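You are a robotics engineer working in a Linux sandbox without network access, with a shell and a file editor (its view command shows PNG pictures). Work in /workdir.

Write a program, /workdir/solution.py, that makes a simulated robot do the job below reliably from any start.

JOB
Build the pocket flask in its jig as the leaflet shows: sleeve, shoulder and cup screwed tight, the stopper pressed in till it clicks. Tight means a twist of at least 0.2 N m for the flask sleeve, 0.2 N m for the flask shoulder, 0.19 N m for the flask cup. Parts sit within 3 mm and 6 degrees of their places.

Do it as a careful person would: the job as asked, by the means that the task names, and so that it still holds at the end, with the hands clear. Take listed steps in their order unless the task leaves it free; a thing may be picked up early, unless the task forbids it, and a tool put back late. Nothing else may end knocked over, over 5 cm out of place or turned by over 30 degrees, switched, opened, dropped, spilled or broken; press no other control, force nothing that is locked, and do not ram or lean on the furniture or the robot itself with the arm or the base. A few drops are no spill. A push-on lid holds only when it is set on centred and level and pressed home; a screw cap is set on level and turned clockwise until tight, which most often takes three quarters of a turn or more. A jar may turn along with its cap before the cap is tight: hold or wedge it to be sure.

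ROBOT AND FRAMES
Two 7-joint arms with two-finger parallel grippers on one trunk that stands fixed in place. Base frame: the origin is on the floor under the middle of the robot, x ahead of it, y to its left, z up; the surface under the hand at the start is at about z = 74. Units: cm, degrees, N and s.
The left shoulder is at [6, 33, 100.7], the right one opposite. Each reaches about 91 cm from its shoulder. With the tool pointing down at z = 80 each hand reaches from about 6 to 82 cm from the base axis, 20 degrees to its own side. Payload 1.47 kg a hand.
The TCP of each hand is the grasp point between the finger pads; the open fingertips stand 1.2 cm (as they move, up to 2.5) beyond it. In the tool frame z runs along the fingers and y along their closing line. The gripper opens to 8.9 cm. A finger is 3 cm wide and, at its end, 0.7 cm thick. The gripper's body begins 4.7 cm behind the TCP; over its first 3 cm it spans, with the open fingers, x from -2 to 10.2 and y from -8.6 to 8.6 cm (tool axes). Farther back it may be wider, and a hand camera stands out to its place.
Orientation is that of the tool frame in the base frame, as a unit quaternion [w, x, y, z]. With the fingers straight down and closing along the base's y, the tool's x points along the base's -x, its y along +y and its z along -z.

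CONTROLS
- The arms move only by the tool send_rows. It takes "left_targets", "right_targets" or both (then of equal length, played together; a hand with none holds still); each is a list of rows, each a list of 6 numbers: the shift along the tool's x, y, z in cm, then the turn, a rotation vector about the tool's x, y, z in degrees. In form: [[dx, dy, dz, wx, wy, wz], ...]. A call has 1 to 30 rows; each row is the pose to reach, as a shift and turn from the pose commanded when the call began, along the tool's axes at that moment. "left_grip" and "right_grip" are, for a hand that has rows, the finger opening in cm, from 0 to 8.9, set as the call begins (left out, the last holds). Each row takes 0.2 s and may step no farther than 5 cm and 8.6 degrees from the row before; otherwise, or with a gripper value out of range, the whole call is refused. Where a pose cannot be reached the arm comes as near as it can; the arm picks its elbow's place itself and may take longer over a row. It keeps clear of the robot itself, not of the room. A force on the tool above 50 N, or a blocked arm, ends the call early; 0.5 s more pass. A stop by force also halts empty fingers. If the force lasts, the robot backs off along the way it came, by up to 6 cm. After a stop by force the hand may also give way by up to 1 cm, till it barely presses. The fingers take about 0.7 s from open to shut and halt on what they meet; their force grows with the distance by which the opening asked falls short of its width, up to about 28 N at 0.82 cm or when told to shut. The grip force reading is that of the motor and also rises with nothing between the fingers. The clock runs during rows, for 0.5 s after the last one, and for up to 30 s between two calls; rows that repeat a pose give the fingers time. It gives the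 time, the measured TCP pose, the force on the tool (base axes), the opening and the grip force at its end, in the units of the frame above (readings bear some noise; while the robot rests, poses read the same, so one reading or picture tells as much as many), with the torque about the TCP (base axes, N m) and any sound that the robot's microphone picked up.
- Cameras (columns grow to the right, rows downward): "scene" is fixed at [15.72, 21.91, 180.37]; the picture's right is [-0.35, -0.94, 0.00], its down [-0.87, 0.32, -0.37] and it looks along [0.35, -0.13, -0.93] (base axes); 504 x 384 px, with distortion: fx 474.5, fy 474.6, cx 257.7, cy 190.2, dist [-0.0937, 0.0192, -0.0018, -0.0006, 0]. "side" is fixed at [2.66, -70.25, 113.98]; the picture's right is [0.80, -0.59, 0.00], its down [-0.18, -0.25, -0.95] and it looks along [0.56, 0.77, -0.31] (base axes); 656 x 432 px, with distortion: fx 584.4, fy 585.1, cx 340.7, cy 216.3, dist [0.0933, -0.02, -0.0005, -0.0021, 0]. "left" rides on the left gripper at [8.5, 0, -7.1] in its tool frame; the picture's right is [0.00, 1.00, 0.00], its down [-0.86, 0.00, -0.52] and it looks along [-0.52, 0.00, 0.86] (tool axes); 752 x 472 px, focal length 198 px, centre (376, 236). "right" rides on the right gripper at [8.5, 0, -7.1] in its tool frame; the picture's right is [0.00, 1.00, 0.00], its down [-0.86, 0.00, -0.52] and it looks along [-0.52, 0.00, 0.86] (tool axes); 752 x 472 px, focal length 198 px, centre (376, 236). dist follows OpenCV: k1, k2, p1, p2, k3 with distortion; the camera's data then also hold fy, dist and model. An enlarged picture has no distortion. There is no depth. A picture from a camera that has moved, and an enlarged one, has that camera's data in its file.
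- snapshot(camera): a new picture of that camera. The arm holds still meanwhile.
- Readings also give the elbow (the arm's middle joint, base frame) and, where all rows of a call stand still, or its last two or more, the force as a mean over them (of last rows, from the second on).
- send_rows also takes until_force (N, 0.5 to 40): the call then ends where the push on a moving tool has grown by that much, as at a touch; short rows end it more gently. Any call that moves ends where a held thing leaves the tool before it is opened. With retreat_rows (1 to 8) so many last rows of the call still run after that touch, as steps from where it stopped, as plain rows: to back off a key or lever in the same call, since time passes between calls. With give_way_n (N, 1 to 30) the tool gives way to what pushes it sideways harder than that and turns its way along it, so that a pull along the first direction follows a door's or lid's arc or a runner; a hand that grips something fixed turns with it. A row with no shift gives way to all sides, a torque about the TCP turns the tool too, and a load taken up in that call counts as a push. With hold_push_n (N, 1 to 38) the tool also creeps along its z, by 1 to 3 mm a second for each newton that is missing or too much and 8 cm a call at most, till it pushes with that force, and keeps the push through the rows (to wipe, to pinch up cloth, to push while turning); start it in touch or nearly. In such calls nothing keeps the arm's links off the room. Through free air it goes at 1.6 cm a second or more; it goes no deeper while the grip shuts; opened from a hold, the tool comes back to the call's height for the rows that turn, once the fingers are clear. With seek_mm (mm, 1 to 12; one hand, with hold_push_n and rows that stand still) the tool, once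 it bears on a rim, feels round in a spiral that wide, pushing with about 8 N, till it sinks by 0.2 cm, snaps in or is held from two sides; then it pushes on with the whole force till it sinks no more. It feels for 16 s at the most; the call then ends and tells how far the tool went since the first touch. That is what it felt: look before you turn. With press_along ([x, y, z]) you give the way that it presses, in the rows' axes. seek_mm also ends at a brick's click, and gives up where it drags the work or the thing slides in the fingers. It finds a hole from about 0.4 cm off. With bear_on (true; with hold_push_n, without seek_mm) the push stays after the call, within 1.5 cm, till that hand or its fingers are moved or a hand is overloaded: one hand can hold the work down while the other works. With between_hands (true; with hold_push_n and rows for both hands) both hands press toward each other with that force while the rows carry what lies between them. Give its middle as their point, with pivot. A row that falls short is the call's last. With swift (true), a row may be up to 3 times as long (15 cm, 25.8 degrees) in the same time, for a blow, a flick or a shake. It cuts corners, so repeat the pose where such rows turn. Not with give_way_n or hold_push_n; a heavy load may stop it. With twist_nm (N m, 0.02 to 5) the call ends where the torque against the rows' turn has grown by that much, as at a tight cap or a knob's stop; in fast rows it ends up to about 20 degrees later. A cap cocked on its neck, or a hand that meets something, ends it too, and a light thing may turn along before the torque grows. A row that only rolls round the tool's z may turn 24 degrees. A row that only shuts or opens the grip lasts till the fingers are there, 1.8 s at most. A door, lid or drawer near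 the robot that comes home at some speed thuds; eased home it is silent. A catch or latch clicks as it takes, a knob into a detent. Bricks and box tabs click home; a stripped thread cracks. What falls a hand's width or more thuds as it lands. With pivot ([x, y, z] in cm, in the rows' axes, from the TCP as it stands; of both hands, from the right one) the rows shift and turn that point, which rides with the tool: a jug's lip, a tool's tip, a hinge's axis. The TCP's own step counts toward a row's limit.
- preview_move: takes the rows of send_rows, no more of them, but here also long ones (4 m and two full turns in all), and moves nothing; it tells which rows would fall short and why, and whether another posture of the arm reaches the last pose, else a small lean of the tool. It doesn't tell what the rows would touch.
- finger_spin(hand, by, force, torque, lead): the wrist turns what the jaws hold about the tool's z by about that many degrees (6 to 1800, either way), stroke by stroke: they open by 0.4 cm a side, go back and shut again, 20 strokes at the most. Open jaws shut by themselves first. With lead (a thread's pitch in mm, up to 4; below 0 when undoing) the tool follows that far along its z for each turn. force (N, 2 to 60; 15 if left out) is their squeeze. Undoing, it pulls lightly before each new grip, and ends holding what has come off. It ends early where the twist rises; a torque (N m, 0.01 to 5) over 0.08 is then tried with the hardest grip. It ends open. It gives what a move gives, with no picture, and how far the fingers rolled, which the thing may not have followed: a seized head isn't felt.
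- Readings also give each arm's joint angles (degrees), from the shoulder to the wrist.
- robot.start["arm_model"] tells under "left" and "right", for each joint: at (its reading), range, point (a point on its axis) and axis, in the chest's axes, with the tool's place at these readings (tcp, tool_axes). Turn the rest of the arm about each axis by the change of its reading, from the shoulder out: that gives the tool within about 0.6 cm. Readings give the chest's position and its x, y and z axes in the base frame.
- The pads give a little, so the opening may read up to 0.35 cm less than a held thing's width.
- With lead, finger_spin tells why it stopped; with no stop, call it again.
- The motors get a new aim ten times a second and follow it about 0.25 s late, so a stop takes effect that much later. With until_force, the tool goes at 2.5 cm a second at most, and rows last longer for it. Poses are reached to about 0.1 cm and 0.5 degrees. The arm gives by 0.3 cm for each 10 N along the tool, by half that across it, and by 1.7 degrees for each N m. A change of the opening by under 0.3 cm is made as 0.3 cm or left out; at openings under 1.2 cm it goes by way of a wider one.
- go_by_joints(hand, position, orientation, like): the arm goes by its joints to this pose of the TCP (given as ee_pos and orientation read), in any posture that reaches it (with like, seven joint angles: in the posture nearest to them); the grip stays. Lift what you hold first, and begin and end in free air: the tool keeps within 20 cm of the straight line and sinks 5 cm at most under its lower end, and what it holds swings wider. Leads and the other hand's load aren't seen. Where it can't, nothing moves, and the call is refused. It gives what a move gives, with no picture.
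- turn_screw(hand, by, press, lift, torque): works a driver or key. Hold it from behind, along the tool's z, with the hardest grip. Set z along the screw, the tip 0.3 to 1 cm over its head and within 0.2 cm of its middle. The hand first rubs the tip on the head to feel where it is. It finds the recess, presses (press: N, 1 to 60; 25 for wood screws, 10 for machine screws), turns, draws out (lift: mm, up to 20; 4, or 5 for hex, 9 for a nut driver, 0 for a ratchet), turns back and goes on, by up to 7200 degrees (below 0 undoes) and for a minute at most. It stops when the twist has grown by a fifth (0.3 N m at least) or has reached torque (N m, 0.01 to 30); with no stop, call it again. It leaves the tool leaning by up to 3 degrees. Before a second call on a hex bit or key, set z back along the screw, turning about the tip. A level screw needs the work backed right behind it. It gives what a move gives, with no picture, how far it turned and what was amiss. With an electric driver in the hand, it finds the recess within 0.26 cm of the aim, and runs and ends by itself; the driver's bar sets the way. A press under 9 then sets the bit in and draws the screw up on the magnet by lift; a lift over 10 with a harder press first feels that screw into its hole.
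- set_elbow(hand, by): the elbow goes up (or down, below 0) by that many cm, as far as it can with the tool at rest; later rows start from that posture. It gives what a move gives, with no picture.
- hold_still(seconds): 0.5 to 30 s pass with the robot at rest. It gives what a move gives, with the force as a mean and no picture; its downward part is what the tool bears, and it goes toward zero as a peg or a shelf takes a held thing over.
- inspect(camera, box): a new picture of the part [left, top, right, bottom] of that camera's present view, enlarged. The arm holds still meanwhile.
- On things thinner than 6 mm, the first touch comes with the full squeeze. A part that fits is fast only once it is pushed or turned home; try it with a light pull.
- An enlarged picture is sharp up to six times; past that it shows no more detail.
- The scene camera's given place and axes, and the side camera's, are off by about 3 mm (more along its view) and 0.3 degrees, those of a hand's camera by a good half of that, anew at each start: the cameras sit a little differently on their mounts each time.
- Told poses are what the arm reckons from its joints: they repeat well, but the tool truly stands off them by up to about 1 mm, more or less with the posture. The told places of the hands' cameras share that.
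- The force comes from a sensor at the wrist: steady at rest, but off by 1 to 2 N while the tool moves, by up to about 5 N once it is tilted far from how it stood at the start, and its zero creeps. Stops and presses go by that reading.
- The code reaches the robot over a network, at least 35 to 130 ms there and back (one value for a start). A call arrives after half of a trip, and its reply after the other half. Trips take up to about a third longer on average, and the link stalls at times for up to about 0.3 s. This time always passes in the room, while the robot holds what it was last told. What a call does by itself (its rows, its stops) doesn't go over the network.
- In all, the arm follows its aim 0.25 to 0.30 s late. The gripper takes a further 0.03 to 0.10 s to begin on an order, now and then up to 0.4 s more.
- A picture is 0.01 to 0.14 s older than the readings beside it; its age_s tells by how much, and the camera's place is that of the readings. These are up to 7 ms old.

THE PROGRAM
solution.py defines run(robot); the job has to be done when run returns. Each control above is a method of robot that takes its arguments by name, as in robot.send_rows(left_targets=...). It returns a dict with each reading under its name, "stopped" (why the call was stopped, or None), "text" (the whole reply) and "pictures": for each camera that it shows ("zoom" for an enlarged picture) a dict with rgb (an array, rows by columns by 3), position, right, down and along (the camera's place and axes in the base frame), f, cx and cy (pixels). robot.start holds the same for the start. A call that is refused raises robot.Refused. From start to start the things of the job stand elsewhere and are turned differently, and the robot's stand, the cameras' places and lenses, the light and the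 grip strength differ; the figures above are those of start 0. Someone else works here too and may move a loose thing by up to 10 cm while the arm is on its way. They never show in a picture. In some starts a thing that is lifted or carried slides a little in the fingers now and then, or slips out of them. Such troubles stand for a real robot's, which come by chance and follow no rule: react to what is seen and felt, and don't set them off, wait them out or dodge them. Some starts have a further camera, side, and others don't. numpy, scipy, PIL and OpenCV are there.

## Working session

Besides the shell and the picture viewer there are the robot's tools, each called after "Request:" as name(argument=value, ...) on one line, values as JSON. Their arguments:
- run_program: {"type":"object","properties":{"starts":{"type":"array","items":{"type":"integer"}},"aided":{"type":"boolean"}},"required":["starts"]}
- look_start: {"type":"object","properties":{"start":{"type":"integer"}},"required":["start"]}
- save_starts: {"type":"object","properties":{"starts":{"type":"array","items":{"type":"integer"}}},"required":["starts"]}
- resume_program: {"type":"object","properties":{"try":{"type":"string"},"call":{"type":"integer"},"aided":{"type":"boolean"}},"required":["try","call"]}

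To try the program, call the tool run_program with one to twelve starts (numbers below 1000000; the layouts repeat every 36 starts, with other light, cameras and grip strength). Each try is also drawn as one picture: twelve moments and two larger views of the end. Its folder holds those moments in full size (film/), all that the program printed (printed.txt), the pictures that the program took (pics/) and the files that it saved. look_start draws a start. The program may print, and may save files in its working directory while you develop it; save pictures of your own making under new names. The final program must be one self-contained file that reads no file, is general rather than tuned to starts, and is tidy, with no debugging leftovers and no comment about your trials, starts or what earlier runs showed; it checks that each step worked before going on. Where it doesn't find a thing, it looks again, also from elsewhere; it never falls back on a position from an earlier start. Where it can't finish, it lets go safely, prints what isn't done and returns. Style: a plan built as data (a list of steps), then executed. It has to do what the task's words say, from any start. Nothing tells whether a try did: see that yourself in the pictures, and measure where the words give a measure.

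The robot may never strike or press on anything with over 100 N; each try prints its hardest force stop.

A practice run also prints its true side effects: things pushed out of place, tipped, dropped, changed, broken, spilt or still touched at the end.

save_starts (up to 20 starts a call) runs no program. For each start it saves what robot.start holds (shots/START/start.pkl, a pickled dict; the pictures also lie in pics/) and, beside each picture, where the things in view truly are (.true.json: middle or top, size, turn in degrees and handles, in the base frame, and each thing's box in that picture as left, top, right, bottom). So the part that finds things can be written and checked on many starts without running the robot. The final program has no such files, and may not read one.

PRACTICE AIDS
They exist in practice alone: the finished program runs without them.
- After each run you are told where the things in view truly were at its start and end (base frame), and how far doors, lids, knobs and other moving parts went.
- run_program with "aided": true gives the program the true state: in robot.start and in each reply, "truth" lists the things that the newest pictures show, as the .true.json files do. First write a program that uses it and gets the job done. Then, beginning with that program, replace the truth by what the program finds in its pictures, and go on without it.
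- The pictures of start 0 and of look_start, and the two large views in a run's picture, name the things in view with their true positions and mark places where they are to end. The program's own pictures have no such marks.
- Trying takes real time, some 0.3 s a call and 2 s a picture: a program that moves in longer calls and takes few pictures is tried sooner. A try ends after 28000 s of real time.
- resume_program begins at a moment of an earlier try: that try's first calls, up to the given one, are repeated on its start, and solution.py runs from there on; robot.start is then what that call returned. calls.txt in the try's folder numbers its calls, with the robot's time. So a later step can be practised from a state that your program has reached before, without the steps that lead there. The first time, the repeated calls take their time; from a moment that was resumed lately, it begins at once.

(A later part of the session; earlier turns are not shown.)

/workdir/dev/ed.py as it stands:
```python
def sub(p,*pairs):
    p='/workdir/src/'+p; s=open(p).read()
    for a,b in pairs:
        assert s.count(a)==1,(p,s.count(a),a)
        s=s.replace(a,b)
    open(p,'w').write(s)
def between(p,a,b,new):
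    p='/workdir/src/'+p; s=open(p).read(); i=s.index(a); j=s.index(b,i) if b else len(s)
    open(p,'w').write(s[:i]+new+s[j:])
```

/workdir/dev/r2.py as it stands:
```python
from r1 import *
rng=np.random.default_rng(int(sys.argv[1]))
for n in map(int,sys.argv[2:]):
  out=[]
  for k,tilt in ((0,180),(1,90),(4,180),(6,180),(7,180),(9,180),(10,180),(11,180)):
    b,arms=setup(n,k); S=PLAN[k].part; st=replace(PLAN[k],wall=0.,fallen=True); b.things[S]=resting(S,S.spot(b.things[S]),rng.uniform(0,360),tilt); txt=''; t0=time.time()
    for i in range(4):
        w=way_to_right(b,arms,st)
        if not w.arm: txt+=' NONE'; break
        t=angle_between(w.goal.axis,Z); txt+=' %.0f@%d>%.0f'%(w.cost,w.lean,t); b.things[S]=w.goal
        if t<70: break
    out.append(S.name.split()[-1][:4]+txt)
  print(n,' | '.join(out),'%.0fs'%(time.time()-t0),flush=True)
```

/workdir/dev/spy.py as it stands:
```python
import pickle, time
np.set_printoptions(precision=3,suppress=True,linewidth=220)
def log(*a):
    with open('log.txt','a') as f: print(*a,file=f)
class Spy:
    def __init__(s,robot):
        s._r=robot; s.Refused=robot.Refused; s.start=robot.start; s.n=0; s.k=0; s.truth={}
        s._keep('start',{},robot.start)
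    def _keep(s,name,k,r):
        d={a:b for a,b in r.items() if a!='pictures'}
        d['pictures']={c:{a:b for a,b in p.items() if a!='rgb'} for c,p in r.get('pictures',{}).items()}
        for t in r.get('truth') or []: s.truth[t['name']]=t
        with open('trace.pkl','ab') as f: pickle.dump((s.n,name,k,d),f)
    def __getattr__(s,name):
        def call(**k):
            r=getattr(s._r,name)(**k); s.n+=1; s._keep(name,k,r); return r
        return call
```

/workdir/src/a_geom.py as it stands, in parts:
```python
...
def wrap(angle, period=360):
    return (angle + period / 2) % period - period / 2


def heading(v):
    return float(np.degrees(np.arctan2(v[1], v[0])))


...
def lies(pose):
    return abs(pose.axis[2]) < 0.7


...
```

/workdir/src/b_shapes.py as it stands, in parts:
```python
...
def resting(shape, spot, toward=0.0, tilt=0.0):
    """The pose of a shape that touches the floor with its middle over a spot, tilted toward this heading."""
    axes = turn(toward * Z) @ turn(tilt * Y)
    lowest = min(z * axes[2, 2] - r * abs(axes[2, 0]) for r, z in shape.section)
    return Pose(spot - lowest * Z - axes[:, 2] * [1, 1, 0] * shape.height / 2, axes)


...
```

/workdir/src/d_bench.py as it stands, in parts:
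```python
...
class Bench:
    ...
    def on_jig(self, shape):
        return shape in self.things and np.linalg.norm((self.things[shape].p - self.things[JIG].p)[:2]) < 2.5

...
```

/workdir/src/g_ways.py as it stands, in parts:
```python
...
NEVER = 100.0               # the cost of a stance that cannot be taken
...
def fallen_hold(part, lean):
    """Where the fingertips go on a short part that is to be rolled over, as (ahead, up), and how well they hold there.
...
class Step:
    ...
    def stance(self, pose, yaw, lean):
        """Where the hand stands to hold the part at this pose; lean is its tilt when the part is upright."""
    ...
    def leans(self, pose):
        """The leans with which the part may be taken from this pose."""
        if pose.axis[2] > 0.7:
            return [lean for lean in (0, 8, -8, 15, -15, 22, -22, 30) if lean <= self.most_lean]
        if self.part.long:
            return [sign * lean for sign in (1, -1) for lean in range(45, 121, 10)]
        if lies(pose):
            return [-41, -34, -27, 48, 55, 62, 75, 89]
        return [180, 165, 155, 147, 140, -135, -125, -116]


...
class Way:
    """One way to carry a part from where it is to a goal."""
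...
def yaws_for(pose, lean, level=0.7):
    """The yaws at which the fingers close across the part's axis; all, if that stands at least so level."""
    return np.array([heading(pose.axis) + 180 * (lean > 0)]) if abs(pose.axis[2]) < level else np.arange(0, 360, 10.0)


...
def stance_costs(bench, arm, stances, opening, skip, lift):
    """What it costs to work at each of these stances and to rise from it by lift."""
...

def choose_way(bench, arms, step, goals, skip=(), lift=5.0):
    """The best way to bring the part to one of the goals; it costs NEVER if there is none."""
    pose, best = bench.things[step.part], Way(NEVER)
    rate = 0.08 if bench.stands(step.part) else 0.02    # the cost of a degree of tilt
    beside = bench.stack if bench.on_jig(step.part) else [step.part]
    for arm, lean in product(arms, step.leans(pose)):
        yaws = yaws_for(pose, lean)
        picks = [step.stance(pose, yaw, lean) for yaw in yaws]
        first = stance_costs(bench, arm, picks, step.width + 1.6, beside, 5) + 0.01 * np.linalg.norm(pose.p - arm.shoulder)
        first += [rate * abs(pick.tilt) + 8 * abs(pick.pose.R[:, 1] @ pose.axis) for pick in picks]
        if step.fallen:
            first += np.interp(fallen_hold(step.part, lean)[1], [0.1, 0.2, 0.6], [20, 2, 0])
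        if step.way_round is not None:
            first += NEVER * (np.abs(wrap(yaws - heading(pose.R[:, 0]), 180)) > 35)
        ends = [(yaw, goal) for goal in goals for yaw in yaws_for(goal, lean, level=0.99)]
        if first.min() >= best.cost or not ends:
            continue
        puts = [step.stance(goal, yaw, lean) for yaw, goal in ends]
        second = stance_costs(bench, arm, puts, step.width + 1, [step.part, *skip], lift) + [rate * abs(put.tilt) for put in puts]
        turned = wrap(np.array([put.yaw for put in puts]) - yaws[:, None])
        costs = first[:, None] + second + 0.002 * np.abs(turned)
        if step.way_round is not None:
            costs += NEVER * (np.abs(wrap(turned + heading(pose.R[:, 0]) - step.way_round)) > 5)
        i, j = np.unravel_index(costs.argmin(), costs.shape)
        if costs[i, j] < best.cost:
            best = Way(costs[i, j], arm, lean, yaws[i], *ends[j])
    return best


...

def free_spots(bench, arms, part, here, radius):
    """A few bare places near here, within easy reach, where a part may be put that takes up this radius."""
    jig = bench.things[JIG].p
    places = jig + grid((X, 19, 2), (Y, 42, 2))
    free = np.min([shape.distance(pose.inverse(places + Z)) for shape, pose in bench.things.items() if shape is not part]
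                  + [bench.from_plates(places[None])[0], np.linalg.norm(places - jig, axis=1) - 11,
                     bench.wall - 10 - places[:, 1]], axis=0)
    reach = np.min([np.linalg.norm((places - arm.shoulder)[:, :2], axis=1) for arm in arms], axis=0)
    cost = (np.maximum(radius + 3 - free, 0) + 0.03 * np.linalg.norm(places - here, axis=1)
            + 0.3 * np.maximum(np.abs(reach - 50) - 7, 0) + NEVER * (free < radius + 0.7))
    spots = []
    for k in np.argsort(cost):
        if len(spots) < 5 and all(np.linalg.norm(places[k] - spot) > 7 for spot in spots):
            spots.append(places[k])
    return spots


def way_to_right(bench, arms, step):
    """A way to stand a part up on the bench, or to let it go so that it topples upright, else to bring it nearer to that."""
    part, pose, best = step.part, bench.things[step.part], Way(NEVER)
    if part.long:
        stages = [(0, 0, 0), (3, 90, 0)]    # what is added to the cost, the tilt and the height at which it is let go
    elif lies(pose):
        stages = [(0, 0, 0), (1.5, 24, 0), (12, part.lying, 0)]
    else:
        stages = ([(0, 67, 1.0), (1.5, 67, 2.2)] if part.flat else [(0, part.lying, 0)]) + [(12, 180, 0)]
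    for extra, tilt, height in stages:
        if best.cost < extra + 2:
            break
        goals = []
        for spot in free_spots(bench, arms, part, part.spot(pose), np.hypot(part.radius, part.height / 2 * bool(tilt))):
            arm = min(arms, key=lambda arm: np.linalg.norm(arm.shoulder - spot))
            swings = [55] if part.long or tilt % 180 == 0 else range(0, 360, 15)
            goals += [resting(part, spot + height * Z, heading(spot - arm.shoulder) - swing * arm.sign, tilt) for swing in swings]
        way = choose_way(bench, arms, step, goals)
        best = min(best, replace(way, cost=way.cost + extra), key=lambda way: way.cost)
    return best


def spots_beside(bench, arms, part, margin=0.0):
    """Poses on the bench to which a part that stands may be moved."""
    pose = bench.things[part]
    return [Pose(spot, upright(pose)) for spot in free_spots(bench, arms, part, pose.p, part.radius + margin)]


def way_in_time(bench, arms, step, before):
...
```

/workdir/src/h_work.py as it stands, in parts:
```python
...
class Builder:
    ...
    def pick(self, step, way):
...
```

```bash
cd /workdir/dev && cat > p1.py <<'EOF'
from ed import *
sub('g_ways.py',('return [-41, -34, -27, 48, 55, 62, 75, 89]','return [-89, -75, -62, -41, -34, 48, 55, 62, 75, 89]'),
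('''def choose_way(bench''','''def pick_costs(bench, arm, step, pose, lean):
    """The yaws at which the part may be taken from this pose, and what each costs."""
    yaws = yaws_for(pose, lean)
    picks = [step.stance(pose, yaw, lean) for yaw in yaws]
    costs = stance_costs(bench, arm, picks, step.width + 1.6, bench.stack if bench.on_jig(step.part) else [step.part], 5)
    costs += [8 * abs(pick.pose.R[:, 1] @ pose.axis) + 0.01 * np.linalg.norm(pose.p - arm.shoulder) for pick in picks]
    if step.fallen:
        costs += np.interp(fallen_hold(step.part, lean)[1], [0.1, 0.2, 0.6], [20, 2, 0])
    if step.way_round is not None:
        costs += NEVER * (np.abs(wrap(yaws - heading(pose.R[:, 0]), 180)) > 35)
    return yaws, costs


def choose_way(bench'''),
('''        if len(spots) < 5 and''','''        if len(spots) < count and'''),
('def free_spots(bench, arms, part, here, radius):','def free_spots(bench, arms, part, here, radius, count=5):'))
between('g_ways.py','''    beside = bench.stack if''','''        ends = [(yaw''','''    for arm, lean in product(arms, step.leans(pose)):
        yaws, first = pick_costs(bench, arm, step, pose, lean)
        first += [rate * abs(step.stance(pose, yaw, lean).tilt) for yaw in yaws]
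''')
between('g_ways.py','def way_to_right','def spots_beside','''def way_to_right(bench, arms, step):
    """A way to stand a part up on the bench, or to let it go so that it topples upright, else to bring it nearer to that."""
    part, pose, best = step.part, bench.things[step.part], Way(NEVER)
    # each stage: what is added to the cost, the part's tilt, the height it is let go at, the leans it is taken with next
    if part.long:
        stages = [(0, 0, 0, ()), (3, 90, 0, ())]
    elif lies(pose):
        stages = [(0, 0, 0, ()), (1.5, 24, 0, ()), (12, part.lying, 0, (75,))]
    elif part.flat:
        stages = [(0, 67, 1.0, ()), (1.5, 67, 2.2, ()), (12, 180, 0, (140, -116))]
    else:
        stages = [(0, part.lying, 0, (75,)), (12, 180, 0, (147, -125))]
    for extra, tilt, height, leans in stages:
        if best.cost < extra + 2:
            break
        goals = []
        for spot in free_spots(bench, arms, part, part.spot(pose), np.hypot(part.radius, part.height / 2 * bool(tilt)), 12):
            arm = min(arms, key=lambda arm: np.linalg.norm(arm.shoulder - spot))
            for swing in [55] if part.long or tilt % 180 == 0 else range(0, 360, 15):
                goal = resting(part, spot + height * Z, heading(spot - arm.shoulder) - swing * arm.sign, tilt)
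                if min([pick_costs(bench, arm, step, goal, lean)[1].min() for lean in leans], default=0) < 4:
                    goals.append(goal)
        way = choose_way(bench, arms, step, goals)
        best = min(best, replace(way, cost=way.cost + extra), key=lambda way: way.cost)
    return best


''')
EOF
python3 p1.py; (OMP_NUM_THREADS=1 python3 r2.py 0 0 1 2 3 4 5 > /tmp/a1.txt & OMP_NUM_THREADS=1 python3 r2.py 1 6 7 8 9 12 23 > /tmp/a2.txt; wait); cat /tmp/a1.txt /tmp/a2.txt
```

```text
0 foot 3@140>90 3@55>0 | spri 5@75>24 | ring 6@140>67 | seal 13@180>180 13@180>180 13@180>180 13@180>180 | shou 2@-135>108 4@75>24 | stop 4@-116>90 4@89>24 | beak 3@140>90 2@48>0 | cup 3@-125>90 3@55>0 2s
1 foot 3@140>90 2@55>0 | spri 4@75>24 | ring 5@140>67 | seal 15@155>180 7@-116>67 | shou 2@-135>108 4@75>24 | stop 5@140>90 4@75>24 | beak 3@140>90 3@48>0 | cup 3@147>90 3@55>0 2s
2 foot 3@140>90 4@62>0 | spri 24@-62>24 | ring 7@140>67 | seal 6@-116>67 | shou 2@-135>108 4@89>24 | stop 5@140>90 3@-41>0 | beak 3@147>90 3@-41>0 | cup 3@140>90 4@75>24 2s
3 foot 3@140>90 3@-41>0 | spri 6@89>24 | ring 5@140>67 | seal 14@165>180 7@-116>67 | shou 2@140>108 4@89>24 | stop 5@140>90 3@48>0 | beak 3@140>90 3@55>0 | cup 3@-125>90 3@48>0 2s
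4 foot 3@140>90 4@75>24 | spri 5@89>24 | ring 7@140>67 | seal 14@180>180 8@-116>67 | shou 2@140>108 4@-62>24 | stop 5@140>90 3@48>0 | beak 2@140>90 3@62>0 | cup 3@140>90 3@48>0 2s
5 foot 3@147>90 4@62>0 | spri 5@75>24 | ring 5@140>67 | seal 13@180>180 6@-116>67 | shou 2@140>108 4@-62>24 | stop 6@147>90 4@89>24 | beak 3@140>90 4@75>24 | cup 3@-125>90 3@48>0 2s
6 foot 2@-125>90 3@62>0 | spri 6@89>24 | ring 6@-116>67 | seal 6@-116>67 | shou 2@-135>108 4@75>24 | stop 3@-116>90 2@55>0 | beak 2@140>90 4@75>24 | cup 2@140>90 2@-41>0 3s
7 foot 3@147>90 3@62>0 | spri 14@-89>90 4@75>24 | ring 6@140>67 | seal 6@-116>67 | shou 2@-135>108 4@75>24 | stop 5@147>90 3@55>0 | beak 3@140>90 3@48>0 | cup 3@140>90 3@48>0 2s
8 foot 3@140>90 3@-62>24 | spri 4@75>24 | ring 6@140>67 | seal 14@165>180 9@-116>67 | shou 3@155>108 4@75>24 | stop 3@-116>90 3@62>0 | beak 3@140>90 3@-41>0 | cup 3@140>90 2@48>0 2s
9 foot 3@140>90 4@75>24 | spri 5@75>24 | ring 5@140>67 | seal 6@-116>67 | shou 2@-125>108 4@75>24 | stop 4@-116>90 3@48>0 | beak 3@-125>90 3@55>0 | cup 2@140>90 4@75>24 2s
12 foot 3@140>90 4@75>24 | spri 5@75>24 | ring 5@140>67 | seal 15@155>180 7@-116>67 | shou 2@140>108 4@-62>24 | stop 4@-116>90 3@55>0 | beak 3@140>90 3@75>24 | cup 3@140>90 3@55>0 2s
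23 foot 2@140>90 3@62>0 | spri 4@75>24 | ring 5@140>67 | seal NONE | shou 2@140>108 4@89>24 | stop 4@-125>90 3@62>0 | beak 3@140>90 3@-41>0 | cup NONE 1s
```

```bash
cd /workdir; ls; wc -l src/*.py dev/*.py dev/*.sh; cat dev/build.sh; cat dev/e8.py; cat dev/e10.py
```

```text
__pycache__
dev
m.png
m2.png
m_a.png
pics
runs
shots
show_truth.py
solution.py
src
src_bak_ctx
start0
   108 src/a_geom.py
   202 src/b_shapes.py
   208 src/c_fit.py
   103 src/d_bench.py
   185 src/e_survey.py
   232 src/f_arm.py
   244 src/g_ways.py
   527 src/h_work.py
    10 dev/a1.py
     8 dev/a2.py
     3 dev/a3.py
    12 dev/a4.py
    53 dev/base0.py
    47 dev/cal.py
     8 dev/cal2.py
    21 dev/col.py
    43 dev/e1.py
    23 dev/e10.py
    43 dev/e2.py
   224 dev/e3.py
     9 dev/e4.py
    40 dev/e5.py
    15 dev/e6.py
     4 dev/e7.py
    10 dev/e8.py
    43 dev/e9.py
     9 dev/ed.py
    19 dev/el.py
    12 dev/ends.py
    21 dev/err.py
    20 dev/fit0.py
    57 dev/fit1.py
    45 dev/hooks.py
     6 dev/j1.py
    43 dev/kin.py
     9 dev/l1.py
    12 dev/l2.py
    25 dev/lib.py
    10 dev/m11.py
    13 dev/m12.py
     7 dev/m29.py
    57 dev/mock.py
     3 dev/mock_extra.py
    13 dev/mont.py
     7 dev/notes.py
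    16 dev/ov.py
    50 dev/p1.py
    21 dev/pa.py
    28 dev/prof.py
    19 dev/r1.py
    11 dev/r16.py
    13 dev/r2.py
    15 dev/res.py
    29 dev/rz.py
    12 dev/sk.py
     6 dev/sk2.py
    13 dev/sl.py
    17 dev/spy.py
     8 dev/sv.py
    13 dev/t1.py
    26 dev/t2.py
    17 dev/t3.py
     7 dev/t4.py
    12 dev/t5.py
    17 dev/t6.py
    20 dev/t7.py
    21 dev/t8.py
    13 dev/t9.py
     7 dev/tr.py
    14 dev/tr2.py
     8 dev/v1.py
     9 dev/v10.py
    19 dev/v11.py
    10 dev/v12.py
    15 dev/v13.py
    19 dev/v2.py
    21 dev/v3.py
    14 dev/v4.py
    23 dev/v5.py
     7 dev/v6.py
    13 dev/v7.py
    17 dev/v8.py
     9 dev/v9.py
    11 dev/x1.py
    24 dev/x2.py
    26 dev/x3.py
     4 dev/zz.py
     3 dev/build.sh
  3490 total
#!/bin/bash
# usage: build.sh tail.py
cd /workdir; cat src/[a-y]_*.py dev/spy.py dev/hooks.py "$1" > solution.py; python3 -m py_compile solution.py
survey_note=lambda c,things:_found.append('%s %.2f'%(c.shape.name.split()[-1][:5],c.scores.max()))
_found=[]; _read=read_bench
def read_bench(pics,known,wanted=None,doubted=()):
    keep('survey%03d'%_spy[0].n,pics,dict(_spy[0].truth)); _found.clear(); b=_read(pics,known,wanted,doubted); J=b.things[JIG].p
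    log('SURVEY',J[:2],'wall %.1f rack %.1f leaflet %.1f'%(b.wall-J[1],b.rack-J[1],b.leaflet-J[0]),*_found)
    log('   ',*['%s%s%s'%(S.name.split()[-1][:5],S.middle(p).round(1),'' if p.axis[2]>.7 else p.axis.round(1)) for S,p in b.things.items() if S in PARTS and S not in known])
    return b
_run=run
def run(robot):
    _spy[0]=Spy(robot); _run(_spy[0]); log('END')
ARM_MODEL={'left': {'at': [37.12, -23.45, -15.81, 122.98, -6.3, 79.74, -156.44], 'range': [[-175.0, 175.0], [-116.0, 118.0], [-175.0, 175.0], [-3.0, 181.0], [-175.0, 175.0], [-95.0, 178.0], [-175.0, 175.0]], 'point': [[6.0, 33.0, 0.0], [6.0, 33.0, 0.0], [-3.3, 40.03, 26.88], [1.26, 38.38, 28.89], [33.73, 25.07, 30.37], [33.73, 25.07, 30.37], [40.68, 22.02, 20.66]], 'axis': [[0.0, 0.0, -1.0], [0.6035, 0.7974, 0.0], [0.3173, -0.2401, -0.9174], [0.3813, 0.9181, -0.1084], [-0.9011, 0.3953, 0.1782], [0.4017, 0.9158, -0.0004], [0.0003, 0.0003, 1.0]], 'slides': [False, False, False, False, False, False, False], 'tcp': [40.68, 22.01, 5.68], 'tool_axes': [[-1.0, 0.0022, 0.0003], [0.0022, 1.0, -0.0003], [-0.0003, -0.0003, -1.0]]}, 'right': {'at': [82.92, -22.32, -50.42, 120.84, -17.64, 74.36, -140.58], 'range': [[-175.0, 175.0], [-116.0, 118.0], [-175.0, 175.0], [-3.0, 181.0], [-175.0, 175.0], [-95.0, 178.0], [-175.0, 175.0]], 'point': [[6.0, -33.0, 0.0], [6.0, -33.0, 0.0], [4.63, -44.04, 27.1], [9.02, -41.47, 28.37], [37.49, -21.01, 26.37], [37.49, -21.01, 26.37], [43.37, -16.15, 16.69]], 'axis': [[0.0, 0.0, 1.0], [-0.9924, 0.1233, 0.0], [-0.0469, -0.377, 0.925], [-0.5444, 0.7861, 0.2928], [0.7431, 0.6139, -0.2664], [-0.6367, 0.7711, 0.0007], [0.0022, 0.0026, -1.0]], 'slides': [False, False, False, False, False, False, False], 'tcp': [43.4, -16.11, 1.71], 'tool_axes': [[-1.0, -0.0022, -0.0022], [-0.0022, 1.0, 0.0026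], [0.0022, 0.0026, -1.0]]}}
survey_note=lambda c,things:_found.append('%s %.2f'%(c.shape.name.split()[-1][:5],c.scores.max()))
_found=[]; _read=read_bench
def read_bench(pics,known,wanted=None,doubted=()):
    keep('survey%03d'%_spy[0].n,pics,dict(_spy[0].truth)); _found.clear(); b=_read(pics,known,wanted,doubted); J=b.things[JIG].p
    log('SURVEY',J[:2],'wall %.1f rack %.1f leaflet %.1f'%(b.wall-J[1],b.rack-J[1],b.leaflet-J[0]),*_found)
    log('   ',*['%s%s%s'%(S.name.split()[-1][:5],S.middle(p).round(1),'' if p.axis[2]>.7 else p.axis.round(1)) for S,p in b.things.items() if S in PARTS and S not in known])
    return b
def run(robot):
    r=_spy[0]=Spy(robot); r.start=dict(robot.start); r.start['arm_model']=ARM_MODEL; r.start.setdefault('pictures',{})
    b=Builder(r); b.surveys=1; steps=[s for s in PLAN if not s.part.long]
    def tru(S):
        r.snapshot(camera='scene'); t=r.truth[S.name]; b.note('TRUTH',S.name,t['centre'],'tilt',t['tilt'],'yaw',t['yaw']); return t
    b.look_round()
    for k,st in enumerate(steps):
        if r.truth[st.part.name]['tilt']<45 or st.part is RING: continue
        tru(st.part)
        for attempt in range(3):
            try:
                b.free_hands(); b.survey(st.part); b.set_right(steps[k:]+steps[:k]); b.note('RIGHTED',st.part.name,attempt); break
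            except Trouble as e: b.note('TROUBLE',st.part.name,e)
        tru(st.part)
    b.stand_back(); log('END')
```

```bash
cd /workdir; cat src/h_work.py
```

```text
# ---------------------------------------------------------------- the work

PITCH = 3.5                 # of the threads, mm
SQUEEZE = 0.9               # by how much less than a part's width the fingers shut
LEAST_TWIST = 0.3           # what has to do if the fingers slip before a part's own twist is reached
TRIES = 8


class Builder:
    def __init__(self, robot):
        self.robot = robot
        self.arms = [Arm(robot, "left"), Arm(robot, "right")]
        self.bench = Bench()
        self.trusted = False    # whether the loose parts are thought to be where the bench has them
        self.surveys = 0
        self.doubted = []       # parts and the places at which a close look did not find them
        self.built = []         # the parts that are home
        self.holder = None      # the arm that holds a part
        self.load = None        # that part's step
        self.grasp = None       # its pose in the tool frame

    @property
    def jig(self):
        return self.bench.things[JIG]

    @property
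    def held(self):
        return self.holder.pose @ self.grasp

    def stack(self, without=None):
        return [(shape, self.bench.things[shape]) for shape in [JIG] + self.built if shape is not without]

    # -------- getting about

    def travel(self, arm, goal, opening=None):
        """Goes up, across and down by feel to a stance, no higher over the things between than it takes."""
        balls = hand_balls(max(opening or 0, arm.opening))
        if arm is self.holder:
            balls = np.r_[balls, load_balls(self.load.part, self.grasp)]

        def room(stances, doubt=0):
            return self.bench.room([stance.pose for stance in stances], balls, doubt=doubt).min()

        start, goal, routes = arm.stance, arm.unwound(goal), []
        limit = max(STRETCH - 1, *(np.linalg.norm(arm.posture(end.pose)[0]) for end in (start, goal)))
        at_ends = min(1.5, room([start, goal]) - 0.1)
        between = min(1.5, room([start.at_height(125), goal.at_height(125)]) - 0.1)
        for height in start.p[2] + np.arange(0, 45, 1.5):
            stops = [start.at_height(height), goal.at_height(max(height, goal.p[2]))]
            if max(abs(start.tilt), abs(goal.tilt)) > 20 and abs(goal.yaw - start.yaw) > 30:
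                stops[1:1] = [Stance(stop.p, stop.yaw) for stop in stops]   # it turns with the fingers down
            up, across, down = ([arm.drawn_in(stance, limit) for stance in leg] for leg in
                                (arm.line(stops[0]), arm.line(*stops[1:], start=stops[0]), arm.line(goal, start=stops[-1])))
            lack = max(at_ends - room(up + down), 0) + max(between - room(across, doubt=2 if arm is self.holder else 10), 0)
            routes.append((lack, up + across, down if height > goal.p[2] + 0.1 else []))
            if not lack or height > 120:
                break
        lack, over, down = min(routes, key=lambda route: route[0])
        arm.follow(over, opening, ease=True, **({"until_force": 5} if lack else {}))
        arm.follow(down, until_force=5)

    def rest(self, arm):
        """Where a hand waits: up and to its own side."""
        return Stance(np.array([46, max(arm.sign * self.bench.middle + 33, 27) * arm.sign, 103.0]), 180 - 90 * arm.sign)

    def park(self, arm):
        if np.linalg.norm(arm.pose.p - self.rest(arm).p) > 1:
            self.travel(arm, self.rest(arm))
            if abs(arm.read("joint angles")[2]) > 60:
                arm.take_posture(ELBOW_UP)

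    def go(self, arm, stance, opening):
        """Brings one hand to a stance, with the other one out of its way."""
        for other in self.arms:
            if other is not arm:
                self.park(other)
        self.travel(arm, stance, opening)

    # -------- looking round

    def look_round(self):
        """Pictures of the whole bench from above, half of them by each hand, from other places each time."""
        shift, pictures = (0, 3, -3)[self.surveys % 3], []
        if not self.surveys:
            for arm in self.arms:
                arm.take_posture(ELBOW_UP, self.rest(arm).pose)
        self.surveys += 1
        for arm, (outer, inner) in zip(self.arms, ((28, 4), (-26, 0))):
            for x, y, yaw in [(x, outer, 90) for x in (42, 54, 66)] + [(x, inner, 70) for x in (66, 54, 42)]:
                stance = Stance(np.array([x + shift, y - arm.sign * abs(shift), 101.0]), 180 + yaw * arm.sign, 31)
                self.go(arm, arm.drawn_in(stance, STRETCH - 1), 8.9)
                pictures.append(arm.look())
        return pictures

    def survey(self, wanted):
        """Finds the loose parts, and looks closer at the long ones and at the wanted one if it has fallen over."""
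        known = {shape: pose for shape, pose in self.bench.things.items() if shape in FIXTURES + self.built}
        self.bench = replace(read_bench(self.look_round(), known, wanted, self.doubted), shunned=self.bench.shunned)
        self.arms[0].outermost = self.bench.wall - 13.5
        for part in (LINER, SLEEVE, wanted):
            if part not in self.bench.things:
                raise Trouble(f"the {part.name} does not show")
        if SLEEVE not in self.built:
            self.sight_sleeve()
        if LINER not in self.built:
            self.look_closer(LINER)
        if self.surveys > 1 and not wanted.long:
            self.look_closer(wanted)
        self.trusted = True

    def look_closer(self, part):
        """Makes out how a part lies, if need be from a second side."""
        pose, side = self.bench.things[part], None
        for _ in range(2):
            _, arm, stance = easiest_view(self.bench, self.arms, np.r_[part.spot(pose)[:2], part.top(pose)], side)
            self.go(arm, stance, 8.9)
            if self.sight_loose(arm, part, any_way=True):
                return
            side = turn(stance.yaw * Z) @ Y
        raise self.doubt(part)

    def doubt(self, part):
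        self.doubted.append((part, part.middle(self.bench.things[part])))
        return Trouble(f"the {part.name} is not where it was seen")

    def sight_sleeve(self):
        """Tells the sleeve's top from its bottom by the thread that shows inside."""
        pose = self.bench.things[SLEEVE]
        ends = [(easiest_view(self.bench, self.arms, end([0, 0, SLEEVE.height]), end.axis if lies(end) else None), end)
                for end in (pose, SLEEVE.flipped(pose)) if end.axis[2] > -0.7]
        for (cost, arm, stance), end in sorted(ends, key=lambda entry: entry[0][0]):
            if cost >= NEVER:
                break
            self.go(arm, stance, 8.9)
            picture = arm.look(end([0, 0, SLEEVE.height]), 5)
            guess, _ = search(picture, SLEEVE_END, end, grid((X, 2.4, 0.12), (Y, 2.4, 0.12)), grid((Z, 6, 2)), 0.12)
            fit = refine([picture], SLEEVE_END, guess, [X, Y, 0.1 * Z], [3 * Z])
            _, thread = search(picture, SLEEVE_THREAD, fit.pose, grid((fit.pose.axis, 0.3, 0.02)), step=0.05)
            self.note("end", round(cost, 1), round(fit.match, 2), round(thread, 2))
            if fit.match > 0.55 and abs(thread - 0.3) > 0.05:
                self.bench.things[SLEEVE] = fit.pose if thread > 0.3 else SLEEVE.flipped(fit.pose)
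                return
        raise self.doubt(SLEEVE)

    def calibrate(self, arm):
        """Looks at the jig from two opposite sides, which tells its place and how the camera sits."""
        fits, axes = [], []
        for side in (90, 270):
            stance = Stance(self.jig([0, 0, 11]), heading(self.jig.p - arm.shoulder) + side)
            self.go(arm, arm.drawn_in(stance, STRETCH - 1), 7)
            picture = arm.look(self.jig([0, 0, 2]), 5)
            guess, _ = search(picture, JIG, self.jig, grid((X, 1.0, 0.1), (Y, 1.0, 0.1)), span(6, 2)[:, None] * Z)
            fits.append(refine([picture], JIG, guess, [X, Y, Z], [3 * Z]))
            axes.append(picture.tool.R)
        if min(fit.match for fit in fits) < 0.6:
            del self.bench.things[JIG]
            raise Trouble("the jig does not show clearly")
        answer = np.linalg.lstsq(np.vstack([np.c_[X, Y, -R] for R in axes]),
                                 np.concatenate([fit.pose.p - BENCH * Z for fit in fits]), rcond=None)[0]
        arm.mount = arm.mount + answer[2:]
        arm.axis = np.r_[answer[:2], BENCH]
        self.bench.things[JIG] = Pose(arm.axis, fits[-1].pose.R)

    # -------- taking a part

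    def sight_loose(self, arm, part, any_way=False):
        """Measures a part's place from close by, with any_way also its tilt; tells whether it showed."""
        pose = self.bench.things[part]
        picture = arm.look(part.middle(pose), np.hypot(part.radius, part.height / 2) + 1.5 + any_way)
        others = self.bench.near(part.middle(pose), without=part)
        if part.long and lies(pose):
            fit = find_lying(picture, part, pose, part is not SLEEVE, others)
        elif not part.long and part is not RING and (any_way or not self.bench.stands(part)):
            fit = find_fallen(picture, part, part.spot(pose), others)
        else:
            guess, _ = search(picture, part, pose, grid((X, 1.2, 0.1), (Y, 1.2, 0.1)), grid((Z, 6 * (part is RING), 2)),
                              others=others)
            fit = refine([picture], part, guess, [X, Y], [3 * Z], others)
            if fit.match < 0.55:
                fit = find_askew(picture, part, pose, others)
        self.note("loose", part.name, part.middle(fit.pose), fit.pose.axis, round(fit.match, 2))
        if fit.match < (0.45 if part is LINER else 0.55):
            return False
        ends_alike = part is SPRING and fit.pose.axis @ pose.axis < -0.5
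        self.bench.things[part] = part.flipped(fit.pose) if ends_alike else fit.pose
        return True

    def pick(self, step, way):
        arm, part, pose = way.arm, step.part, self.bench.things[step.part]
        top, yaw, on_jig = part.top(pose), way.pick_yaw, self.bench.on_jig(part)
        self.note("way", part.name, way.arm.side, np.array([way.cost, way.lean, way.pick_yaw, way.put_yaw]), way.goal.p)
        self.go(arm, step.stance(pose, yaw, way.lean).at_height(top + 4.5), step.width + 1.6)
        if not on_jig:
            if not self.sight_loose(arm, part):
                raise self.doubt(part)
            if angle_between(self.bench.things[part].axis, pose.axis) > 30:
                raise Trouble("it lies otherwise than it seemed to")
            pose = self.bench.things[part]
        stance = step.stance(pose, yaw + wrap(heading(pose.axis) - yaw, 180) * lies(pose), way.lean)
        arm.move(stance.at_height(top + 3))
        if arm.feel(stance.p, force=4, step=0.45) and arm.pose.p[2] > stance.p[2] + 0.2:
            self.bench.shunned += (stance,)
            raise Trouble("the fingers met something beside it")
        self.grasp = arm.pose.inverse @ pose
        self.grasp = self.grasp.shifted(-(self.grasp([0, 0, step.hold])[1] + step.offset) * Y)
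        arm.grip(step.width - SQUEEZE)
        self.note("grip", arm.opening, arm.read("grip_force"), arm.force)
        if abs(arm.opening - step.width) > 0.4 and not step.soft:
            arm.grip(step.width + 1.2)
            self.bench.shunned += (stance,)
            raise Trouble("the fingers do not hold it as meant")
        if on_jig and step.twist:
            arm.call("finger_spin", by=-720, force=25, lead=-PITCH)
        self.holder, self.load, arm.heard = arm, step, ""
        del self.bench.things[part]
        arm.move(arm.stance.shifted(3 * Z), step=1.0)

    def sight_held(self):
        """Measures how the part sits in the fingers, in which it may have slid."""
        arm, step, pose = self.holder, self.load, self.held
        part = step.part.all_round if step.fallen else step.part
        picture = arm.look(part.middle(pose), np.hypot(part.radius, part.height / 2) + 1)
        across = arm.pose.R[:, 1]
        ahead = np.cross(across, pose.axis)
        squash = np.eye(3) - np.outer(across, across) * step.soft * (1 - (arm.opening + 0.05) / step.width)
        pose = Pose(pose.p, squash @ pose.R)
        turns = [3 * pose.axis] * (step.way_round is not None)
        fit = refine([picture], part, pose, [0.05 * ahead, 0.1 * across, 0.02 * pose.axis], turns)
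        if fit.match < 0.7:
            guess, _ = search(picture, part, pose.shifted(-0.4 * pose.axis), grid((ahead, 1.0, 0.1), (pose.axis, 1.2, 0.1)),
                              span(18, 3)[:, None] * across)
            slid = refine([picture], part, guess, [ahead, 0.1 * across, pose.axis], [5 * across] + turns)
            fit = slid if slid.match > max(0.5, fit.match + 0.15) else fit
        if fit.match < 0.35:
            raise Trouble("it does not show between the fingers")
        pose = Pose(fit.pose.p, Rotation.from_matrix(np.linalg.solve(squash, fit.pose.R)).as_matrix())
        if part is FOOT:
            guess, _ = search(picture, FOOT_HEXAGON, pose, grid((Z, 0.15, 0.05)), span(30, 1)[:, None] * pose.axis, 0.05)
            pose = Pose(pose.p, refine([picture], FOOT_HEXAGON, guess, 0.1 * np.eye(3), [3 * pose.axis], reach=0.08).pose.R)
        self.grasp = arm.pose.inverse @ pose

    def let_go(self):
        """Opens the fingers and draws them clear of the part."""
        arm, step, pose = self.holder, self.load, self.held
        if step.soft:
            arm.grip(step.width + 0.02)     # it springs back and slides down between the fingers
        arm.grip(step.width + 1.2)
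        self.holder, self.bench.things[step.part] = None, pose
        if abs(arm.stance.tilt) > 35:
            arm.move(arm.stance.shifted(2 * Z - 4 * arm.aim.axis), step=2)
        else:
            arm.move(arm.drawn_in(arm.stance.at_height(step.part.top(pose) + 4.5), STRETCH + 0.3), step=1.5)

    def level(self, place, turn_by=0.0):
        """The stance in which the held part stands upright at this place."""
        now = self.holder.stance
        lean = np.degrees(np.arcsin(self.held.axis @ turn(now.yaw * Z) @ -X))
        stance = Stance(np.zeros(3), now.yaw + turn_by, now.tilt + lean)
        return stance.shifted(place - stance.pose.R @ self.grasp.p)

    def put_down(self, way):
        """Sets the held part on the bench at the way's goal."""
        arm, step, goal = way.arm, self.load, way.goal
        stance = step.stance(goal, way.put_yaw, way.lean)
        self.travel(arm, stance.shifted(4 * Z))
        with suppress(Trouble):
            self.sight_held()
        if goal.axis[2] > 0.7:
            stance = self.level(goal.p)
        arm.move(stance.shifted(3 * Z), step=1.5)
        arm.feel(stance.p - (0 if step.soft else 0.6) * Z, step=0.2)
        self.let_go()
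        self.bench.things[step.part] = Pose(goal.p, upright(self.bench.things[step.part])) if goal.axis[2] > 0.7 else goal

    def carry(self, step, way):
        if way.arm:
            self.pick(step, way)
            self.put_down(way)

    def with_room(self, part, steps, plan_way):
        """The way that plan_way(bench) gives, if need be after moving a neighbour of the part away."""
        way = plan_way(self.bench)
        other = way.cost > 8 and in_the_way(self.bench, part, steps, plan_way)
        if not other:
            return way
        self.carry(other, choose_way(self.bench, self.arms, other, spots_beside(self.bench, self.arms, other.part, 4)))
        return plan_way(self.bench)

    def set_right(self, steps):
        """Stands the first step's part up if it lies on its side or on its head."""
        part = steps[0].part
        step = replace(steps[0], wall=0.0, soft=part in (CUSHION, SEAL), fallen=not part.long)
        for _ in range(4):
            if self.bench.stands(part):
                return
            way = self.with_room(part, steps, lambda bench: way_to_right(bench, self.arms, step))
            self.carry(step, way)
            if way.arm and step.fallen:
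                if part.flat and lies(way.goal):    # it topples over its lower edge
                    self.bench.things[part] = resting(part, part.spot(way.goal) - unit(way.goal.axis * [1, 1, 0]) * part.radius * 0.8)
                self.look_closer(part)
        raise Trouble("it does not stand yet")

    def bring_within_reach(self, steps):
        """Moves the next part aside if it is hard to take, and before a tall one goes on, all that it would hinder."""
        for k, step in enumerate(steps if steps[0].part.long else steps[:1]):
            if self.bench.stands(step.part):
                self.carry(step, self.with_room(step.part, steps, lambda bench: way_in_time(bench, self.arms, step, steps[:k])))

    # -------- fitting a part

    def sight_mark(self):
        """Where the holding hand's camera, standing as it does, sees the axis that the part has to go on."""
        arm, mark = self.holder, self.load.mark
        pose = Pose(np.r_[arm.axis[:2], self.bench.things[mark].p[2]], self.bench.things[mark].R)
        picture = arm.look(pose([0, 0, mark.height]), mark.radius + 1)
        others = self.stack(mark) + [(self.load.part, self.held)]
        guess, _ = search(picture, mark, pose, grid((X, 0.25, 0.05), (Y, 0.25, 0.05)), step=0.05, others=others)
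        fit = refine([picture], mark, guess, [0.2 * X, 0.2 * Y], others=others, reach=0.08)
        return (fit.pose.p if fit.match > 0.45 else arm.axis)[:2]

    def lower(self, axis, lowest, force):
        """Lets the held part down along the axis until it meets this force or is at the lowest height."""
        arm = self.holder
        for height in [*np.arange(self.held.p[2] - 4, lowest + 1.5, -4.0), lowest]:
            if arm.feel(np.r_[axis, height] - arm.pose.R @ self.grasp.p, force, step=0.2 if height == lowest else 0.3):
                return

    def seat(self, step, way):
        """Brings the held part over the jig and lowers it onto its seat, feeling for the way in if it bears on a rim."""
        arm, part, top, rest = way.arm, step.part, self.bench.top, BENCH + step.seat + step.early
        over = step.stance(Pose(np.r_[arm.axis[:2], top + 1.7]), way.put_yaw, way.lean)
        for _ in range(3):
            self.travel(arm, arm.drawn_in(aside(over), STRETCH))
            self.sight_held()
            axis = self.sight_mark()
            facing = heading(self.held.R[:, 0])
            turn_by = (wrap(heading(self.jig.R[:, 0]) - facing, 60) if part is FOOT
                       else 0 if step.way_round is None else wrap(step.way_round - facing))
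            stance = self.level(np.r_[axis, top + 0.6], turn_by)
            arm.move(stance.shifted(1.1 * Z), stance, step=1.5)
            lowest = rest if part is SPRING or step.soft else rest - 0.4
            self.lower(axis, lowest, force=3)
            self.note("put", self.held.p - arm.axis, arm.force)
            if self.held.p[2] > rest + 0.2 and not step.soft:
                self.lower(axis, lowest, force=9)
                self.note("firm", self.held.p - arm.axis, arm.force)
            if self.held.p[2] > rest + 0.25 and not step.soft:
                arm.bear(8, rows=5, seek_mm=3)
                self.note("seek", self.held.p - arm.axis, arm.force, arm.reading["stopped"])
            if self.held.p[2] < rest + 0.3 or step.soft:
                return
            arm.move(arm.stance.shifted((top + 1.7 - self.held.p[2]) * Z), step=1.0)
        raise Trouble("it does not go down to its seat")

    def press(self):
        arm = self.holder
        for force in (24, 30, 36):
            arm.bear(force, rows=10)
            self.note("press", force, self.held.p - arm.axis, arm.force, arm.heard)
            if "click" in arm.heard or "snap" in arm.heard:
                return
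        self.let_go()
        raise Trouble("it does not click")

    def reach_round(self, step, height, yaws, opening):
        """Sets the open fingers upright round the part that stands at this height on the jig; returns the arm."""
        stances = [step.stance(Pose(self.jig([0, 0, height])), yaw, 0) for yaw in yaws]
        _, arm, stance = easiest(self.bench, self.arms, stances, opening, self.bench.stack)
        stance = stance.shifted(arm.axis - self.jig.p)
        self.go(arm, arm.drawn_in(stance.at_height(self.bench.top + 3), STRETCH + 0.3), opening)
        arm.feel(stance.p, force=4, step=0.45)
        return arm

    def nudge(self, step):
        """Centres a soft part that sits askew, by shutting the fingers to its width from three sides."""
        for side in (0, 60, 120):
            arm = self.reach_round(step, step.seat, side + np.array([-10, 0, 10, 170, 180, 190]), step.width + 2.6)
            for slack in (1.5, 0.7, 0.05, 1.5):
                arm.grip(step.width + slack)
            arm.move(arm.drawn_in(arm.stance.at_height(self.bench.top + 4.5), STRETCH + 0.3), step=1.5)
        return arm

    def screw(self, step):
        """Turns the part until it is tight, with a fresh, upright grip if the hand leans."""
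        arm = self.holder
        if abs(arm.stance.tilt) > 2.5:
            self.let_go()
            arm = self.reach_round(step, step.seat + step.early, range(0, 360, 10), step.width + 1.6)
            self.holder, self.grasp = arm, arm.pose.inverse @ Pose(arm.axis + (step.seat + step.early) * Z)
        rolled = 0
        for twist in (step.twist, step.twist, LEAST_TWIST, LEAST_TWIST):
            arm.call("finger_spin", by=720, force=25, torque=twist, lead=PITCH)
            rolled += arm.reading["fingers rolled"]
            self.note("spin", self.held.p - arm.axis, rolled, arm.reading["stopped"], arm.force, arm.reading.get("heard"))
            if "twist" in str(arm.reading["stopped"]) and rolled > 400:
                return
        self.let_go()
        raise Trouble("it does not screw down")

    def sight_on_jig(self, step, arm=None):
        """The part's pose on the jig, counted from its home, or None; the arm, if given, stands ready to look."""
        part, others = step.part, self.stack()
        for side in ([None] if arm else []) + [Y, -Y]:
            if side is not None:
                point = self.jig([0, 0, max(step.seat + part.height, self.bench.top - BENCH)])
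                _, arm, stance = easiest_view(self.bench, self.arms, point, side)
                self.go(arm, stance, 8.9)
            home = Pose(arm.axis + step.seat * Z, turn((step.way_round or 0) * Z))
            picture = arm.look(home([0, 0, part.height]), part.radius + 2)
            shifts = grid((X, 0.3, 0.05), (Y, 0.3, 0.05), (Z, 0.45, 0.15)) + 0.3 * Z
            guess, _ = search(picture, part, home, shifts, step=0.05, others=others)
            fit = refine([picture], part, guess, [X, Y, Z], [5 * X, 5 * Y, 3 * Z], others)
            if fit.match < 0.75:
                askew = find_askew(picture, part, home.shifted(0.6 * Z), others)
                fit = askew if askew.match > fit.match + 0.1 else fit
            off = part.middle(fit.pose) - part.middle(home)
            self.note("check", off, round(angle_between(fit.pose.axis, Z), 1), round(fit.match, 2))
            if fit.match > 0.6 and off[2] > -0.3:
                return Pose(off, fit.pose.R)
        return None

    def check(self, step, arm):
        """Makes sure by eye that the part is home; if not, notes where on the jig it lies."""
        found = self.sight_on_jig(step, arm)
        self.peek(step, "after")
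        home, fastened = self.jig([0, 0, step.seat]), step.twist or step.pressed
        if not found and not fastened:
            del self.bench.things[step.part]
            raise Trouble("it does not show on the jig")
        if found and (found.p[2] > step.slack or np.hypot(*found.p[:2]) > 0.35 or angle_between(found.axis, Z) > 4.5):
            self.bench.things[step.part] = Pose(home + found.p, upright(found))
            raise Trouble("it sits askew")
        self.bench.things[step.part] = Pose(home, turn((step.way_round or 0) * Z))

    # -------- the steps

    def fit(self, steps):
        """One try at the first of these steps, from wherever its part is now."""
        step = steps[0]
        if not self.bench.on_jig(step.part):
            if not self.trusted or step.part not in self.bench.things:
                self.survey(step.part)
            for arm in self.arms[::-1]:
                if arm.axis is None:
                    self.calibrate(arm)
            self.set_right(steps)
            self.bring_within_reach(steps)
        elif step.soft:
            return self.check(step, self.nudge(step))
        way = way_home(self.bench, self.arms, step)
        if not way.arm:
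            raise Trouble("there is no way to take it")
        self.pick(step, way)
        self.seat(step, way)
        if step.pressed:
            self.press()
        if step.twist:
            self.screw(step)
        arm = self.holder
        self.let_go()
        self.check(step, arm)

    def free_hands(self):
        """Sets down what a hand still holds."""
        arm, step = self.holder, self.load
        if arm and (step.soft or arm.opening > step.width - 0.6):
            self.put_down(way_back(self.bench, arm, step, self.held))
        self.holder = None

    def recover(self, step):
        """After a trouble: frees the hands, and looks whether a part that was lost lies on the jig."""
        lost = self.load is step and (self.holder or step.part not in self.bench.things)
        self.free_hands()
        found = lost and self.sight_on_jig(step)
        if found:
            self.bench.things[step.part] = Pose(self.jig([0, 0, step.seat]) + found.p, upright(found))
        self.trusted = self.trusted and self.bench.on_jig(step.part)

    def build(self, plan):
        """Works through the plan; returns the steps that could not be done."""
        for k, step in enumerate(plan):
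            for attempt in range(TRIES):
                try:
                    if attempt:
                        self.recover(step)
                    self.fit(plan[k:])
                    self.built.append(step.part)
                    print(f"{step.part.name}: done")
                    break
                except Trouble as trouble:
                    print(f"{step.part.name}: {trouble}")
                    self.note("TROUBLE", step.part.name, trouble)
            else:
                return plan[k:]
        return []

    def stand_back(self):
        """Leaves the hands empty and clear of the work."""
        for _ in range(2):
            with suppress(Trouble):
                self.free_hands()
                for arm in self.arms:
                    self.park(arm)


PLAN = [
    Step(FOOT, JIG, seat=1.2, hold=1.1, most_lean=0),
    Step(SPRING, FOOT, seat=2.8, hold=1.0, early=0.65, slack=0.6),
    Step(CUSHION, FOOT, seat=4.0, hold=1.1, wall=0.75),
    Step(LINER, CUSHION, seat=4.85, hold=8.0),
    Step(SPACER, LINER, seat=14.7, hold=0.2),
    Step(SLEEVE, JIG, seat=3.4, hold=11.0, early=0.55, twist=0.5),
    Step(SEAL, LINER, seat=16.75, hold=0.2, early=0.67, soft=True),
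    Step(SHOULDER, SLEEVE, seat=16.1, hold=0.85, early=0.55, twist=0.5),
    Step(RING, SHOULDER, seat=17.9, hold=0.1, way_round=-90),
    Step(STOPPER, SHOULDER, seat=18.9, hold=1.4, early=0.1, pressed=True),
    Step(BEAKER, RING, seat=19.45, hold=1.0),
    Step(CUP, RING, seat=18.5, hold=0.9, early=0.55, twist=0.4),
]


def run(robot):
    builder = Builder(robot)
    left = builder.build(PLAN)
    builder.stand_back()
    print("Not done: " + ", ".join(step.part.name for step in left) if left else "The flask is built.")
```

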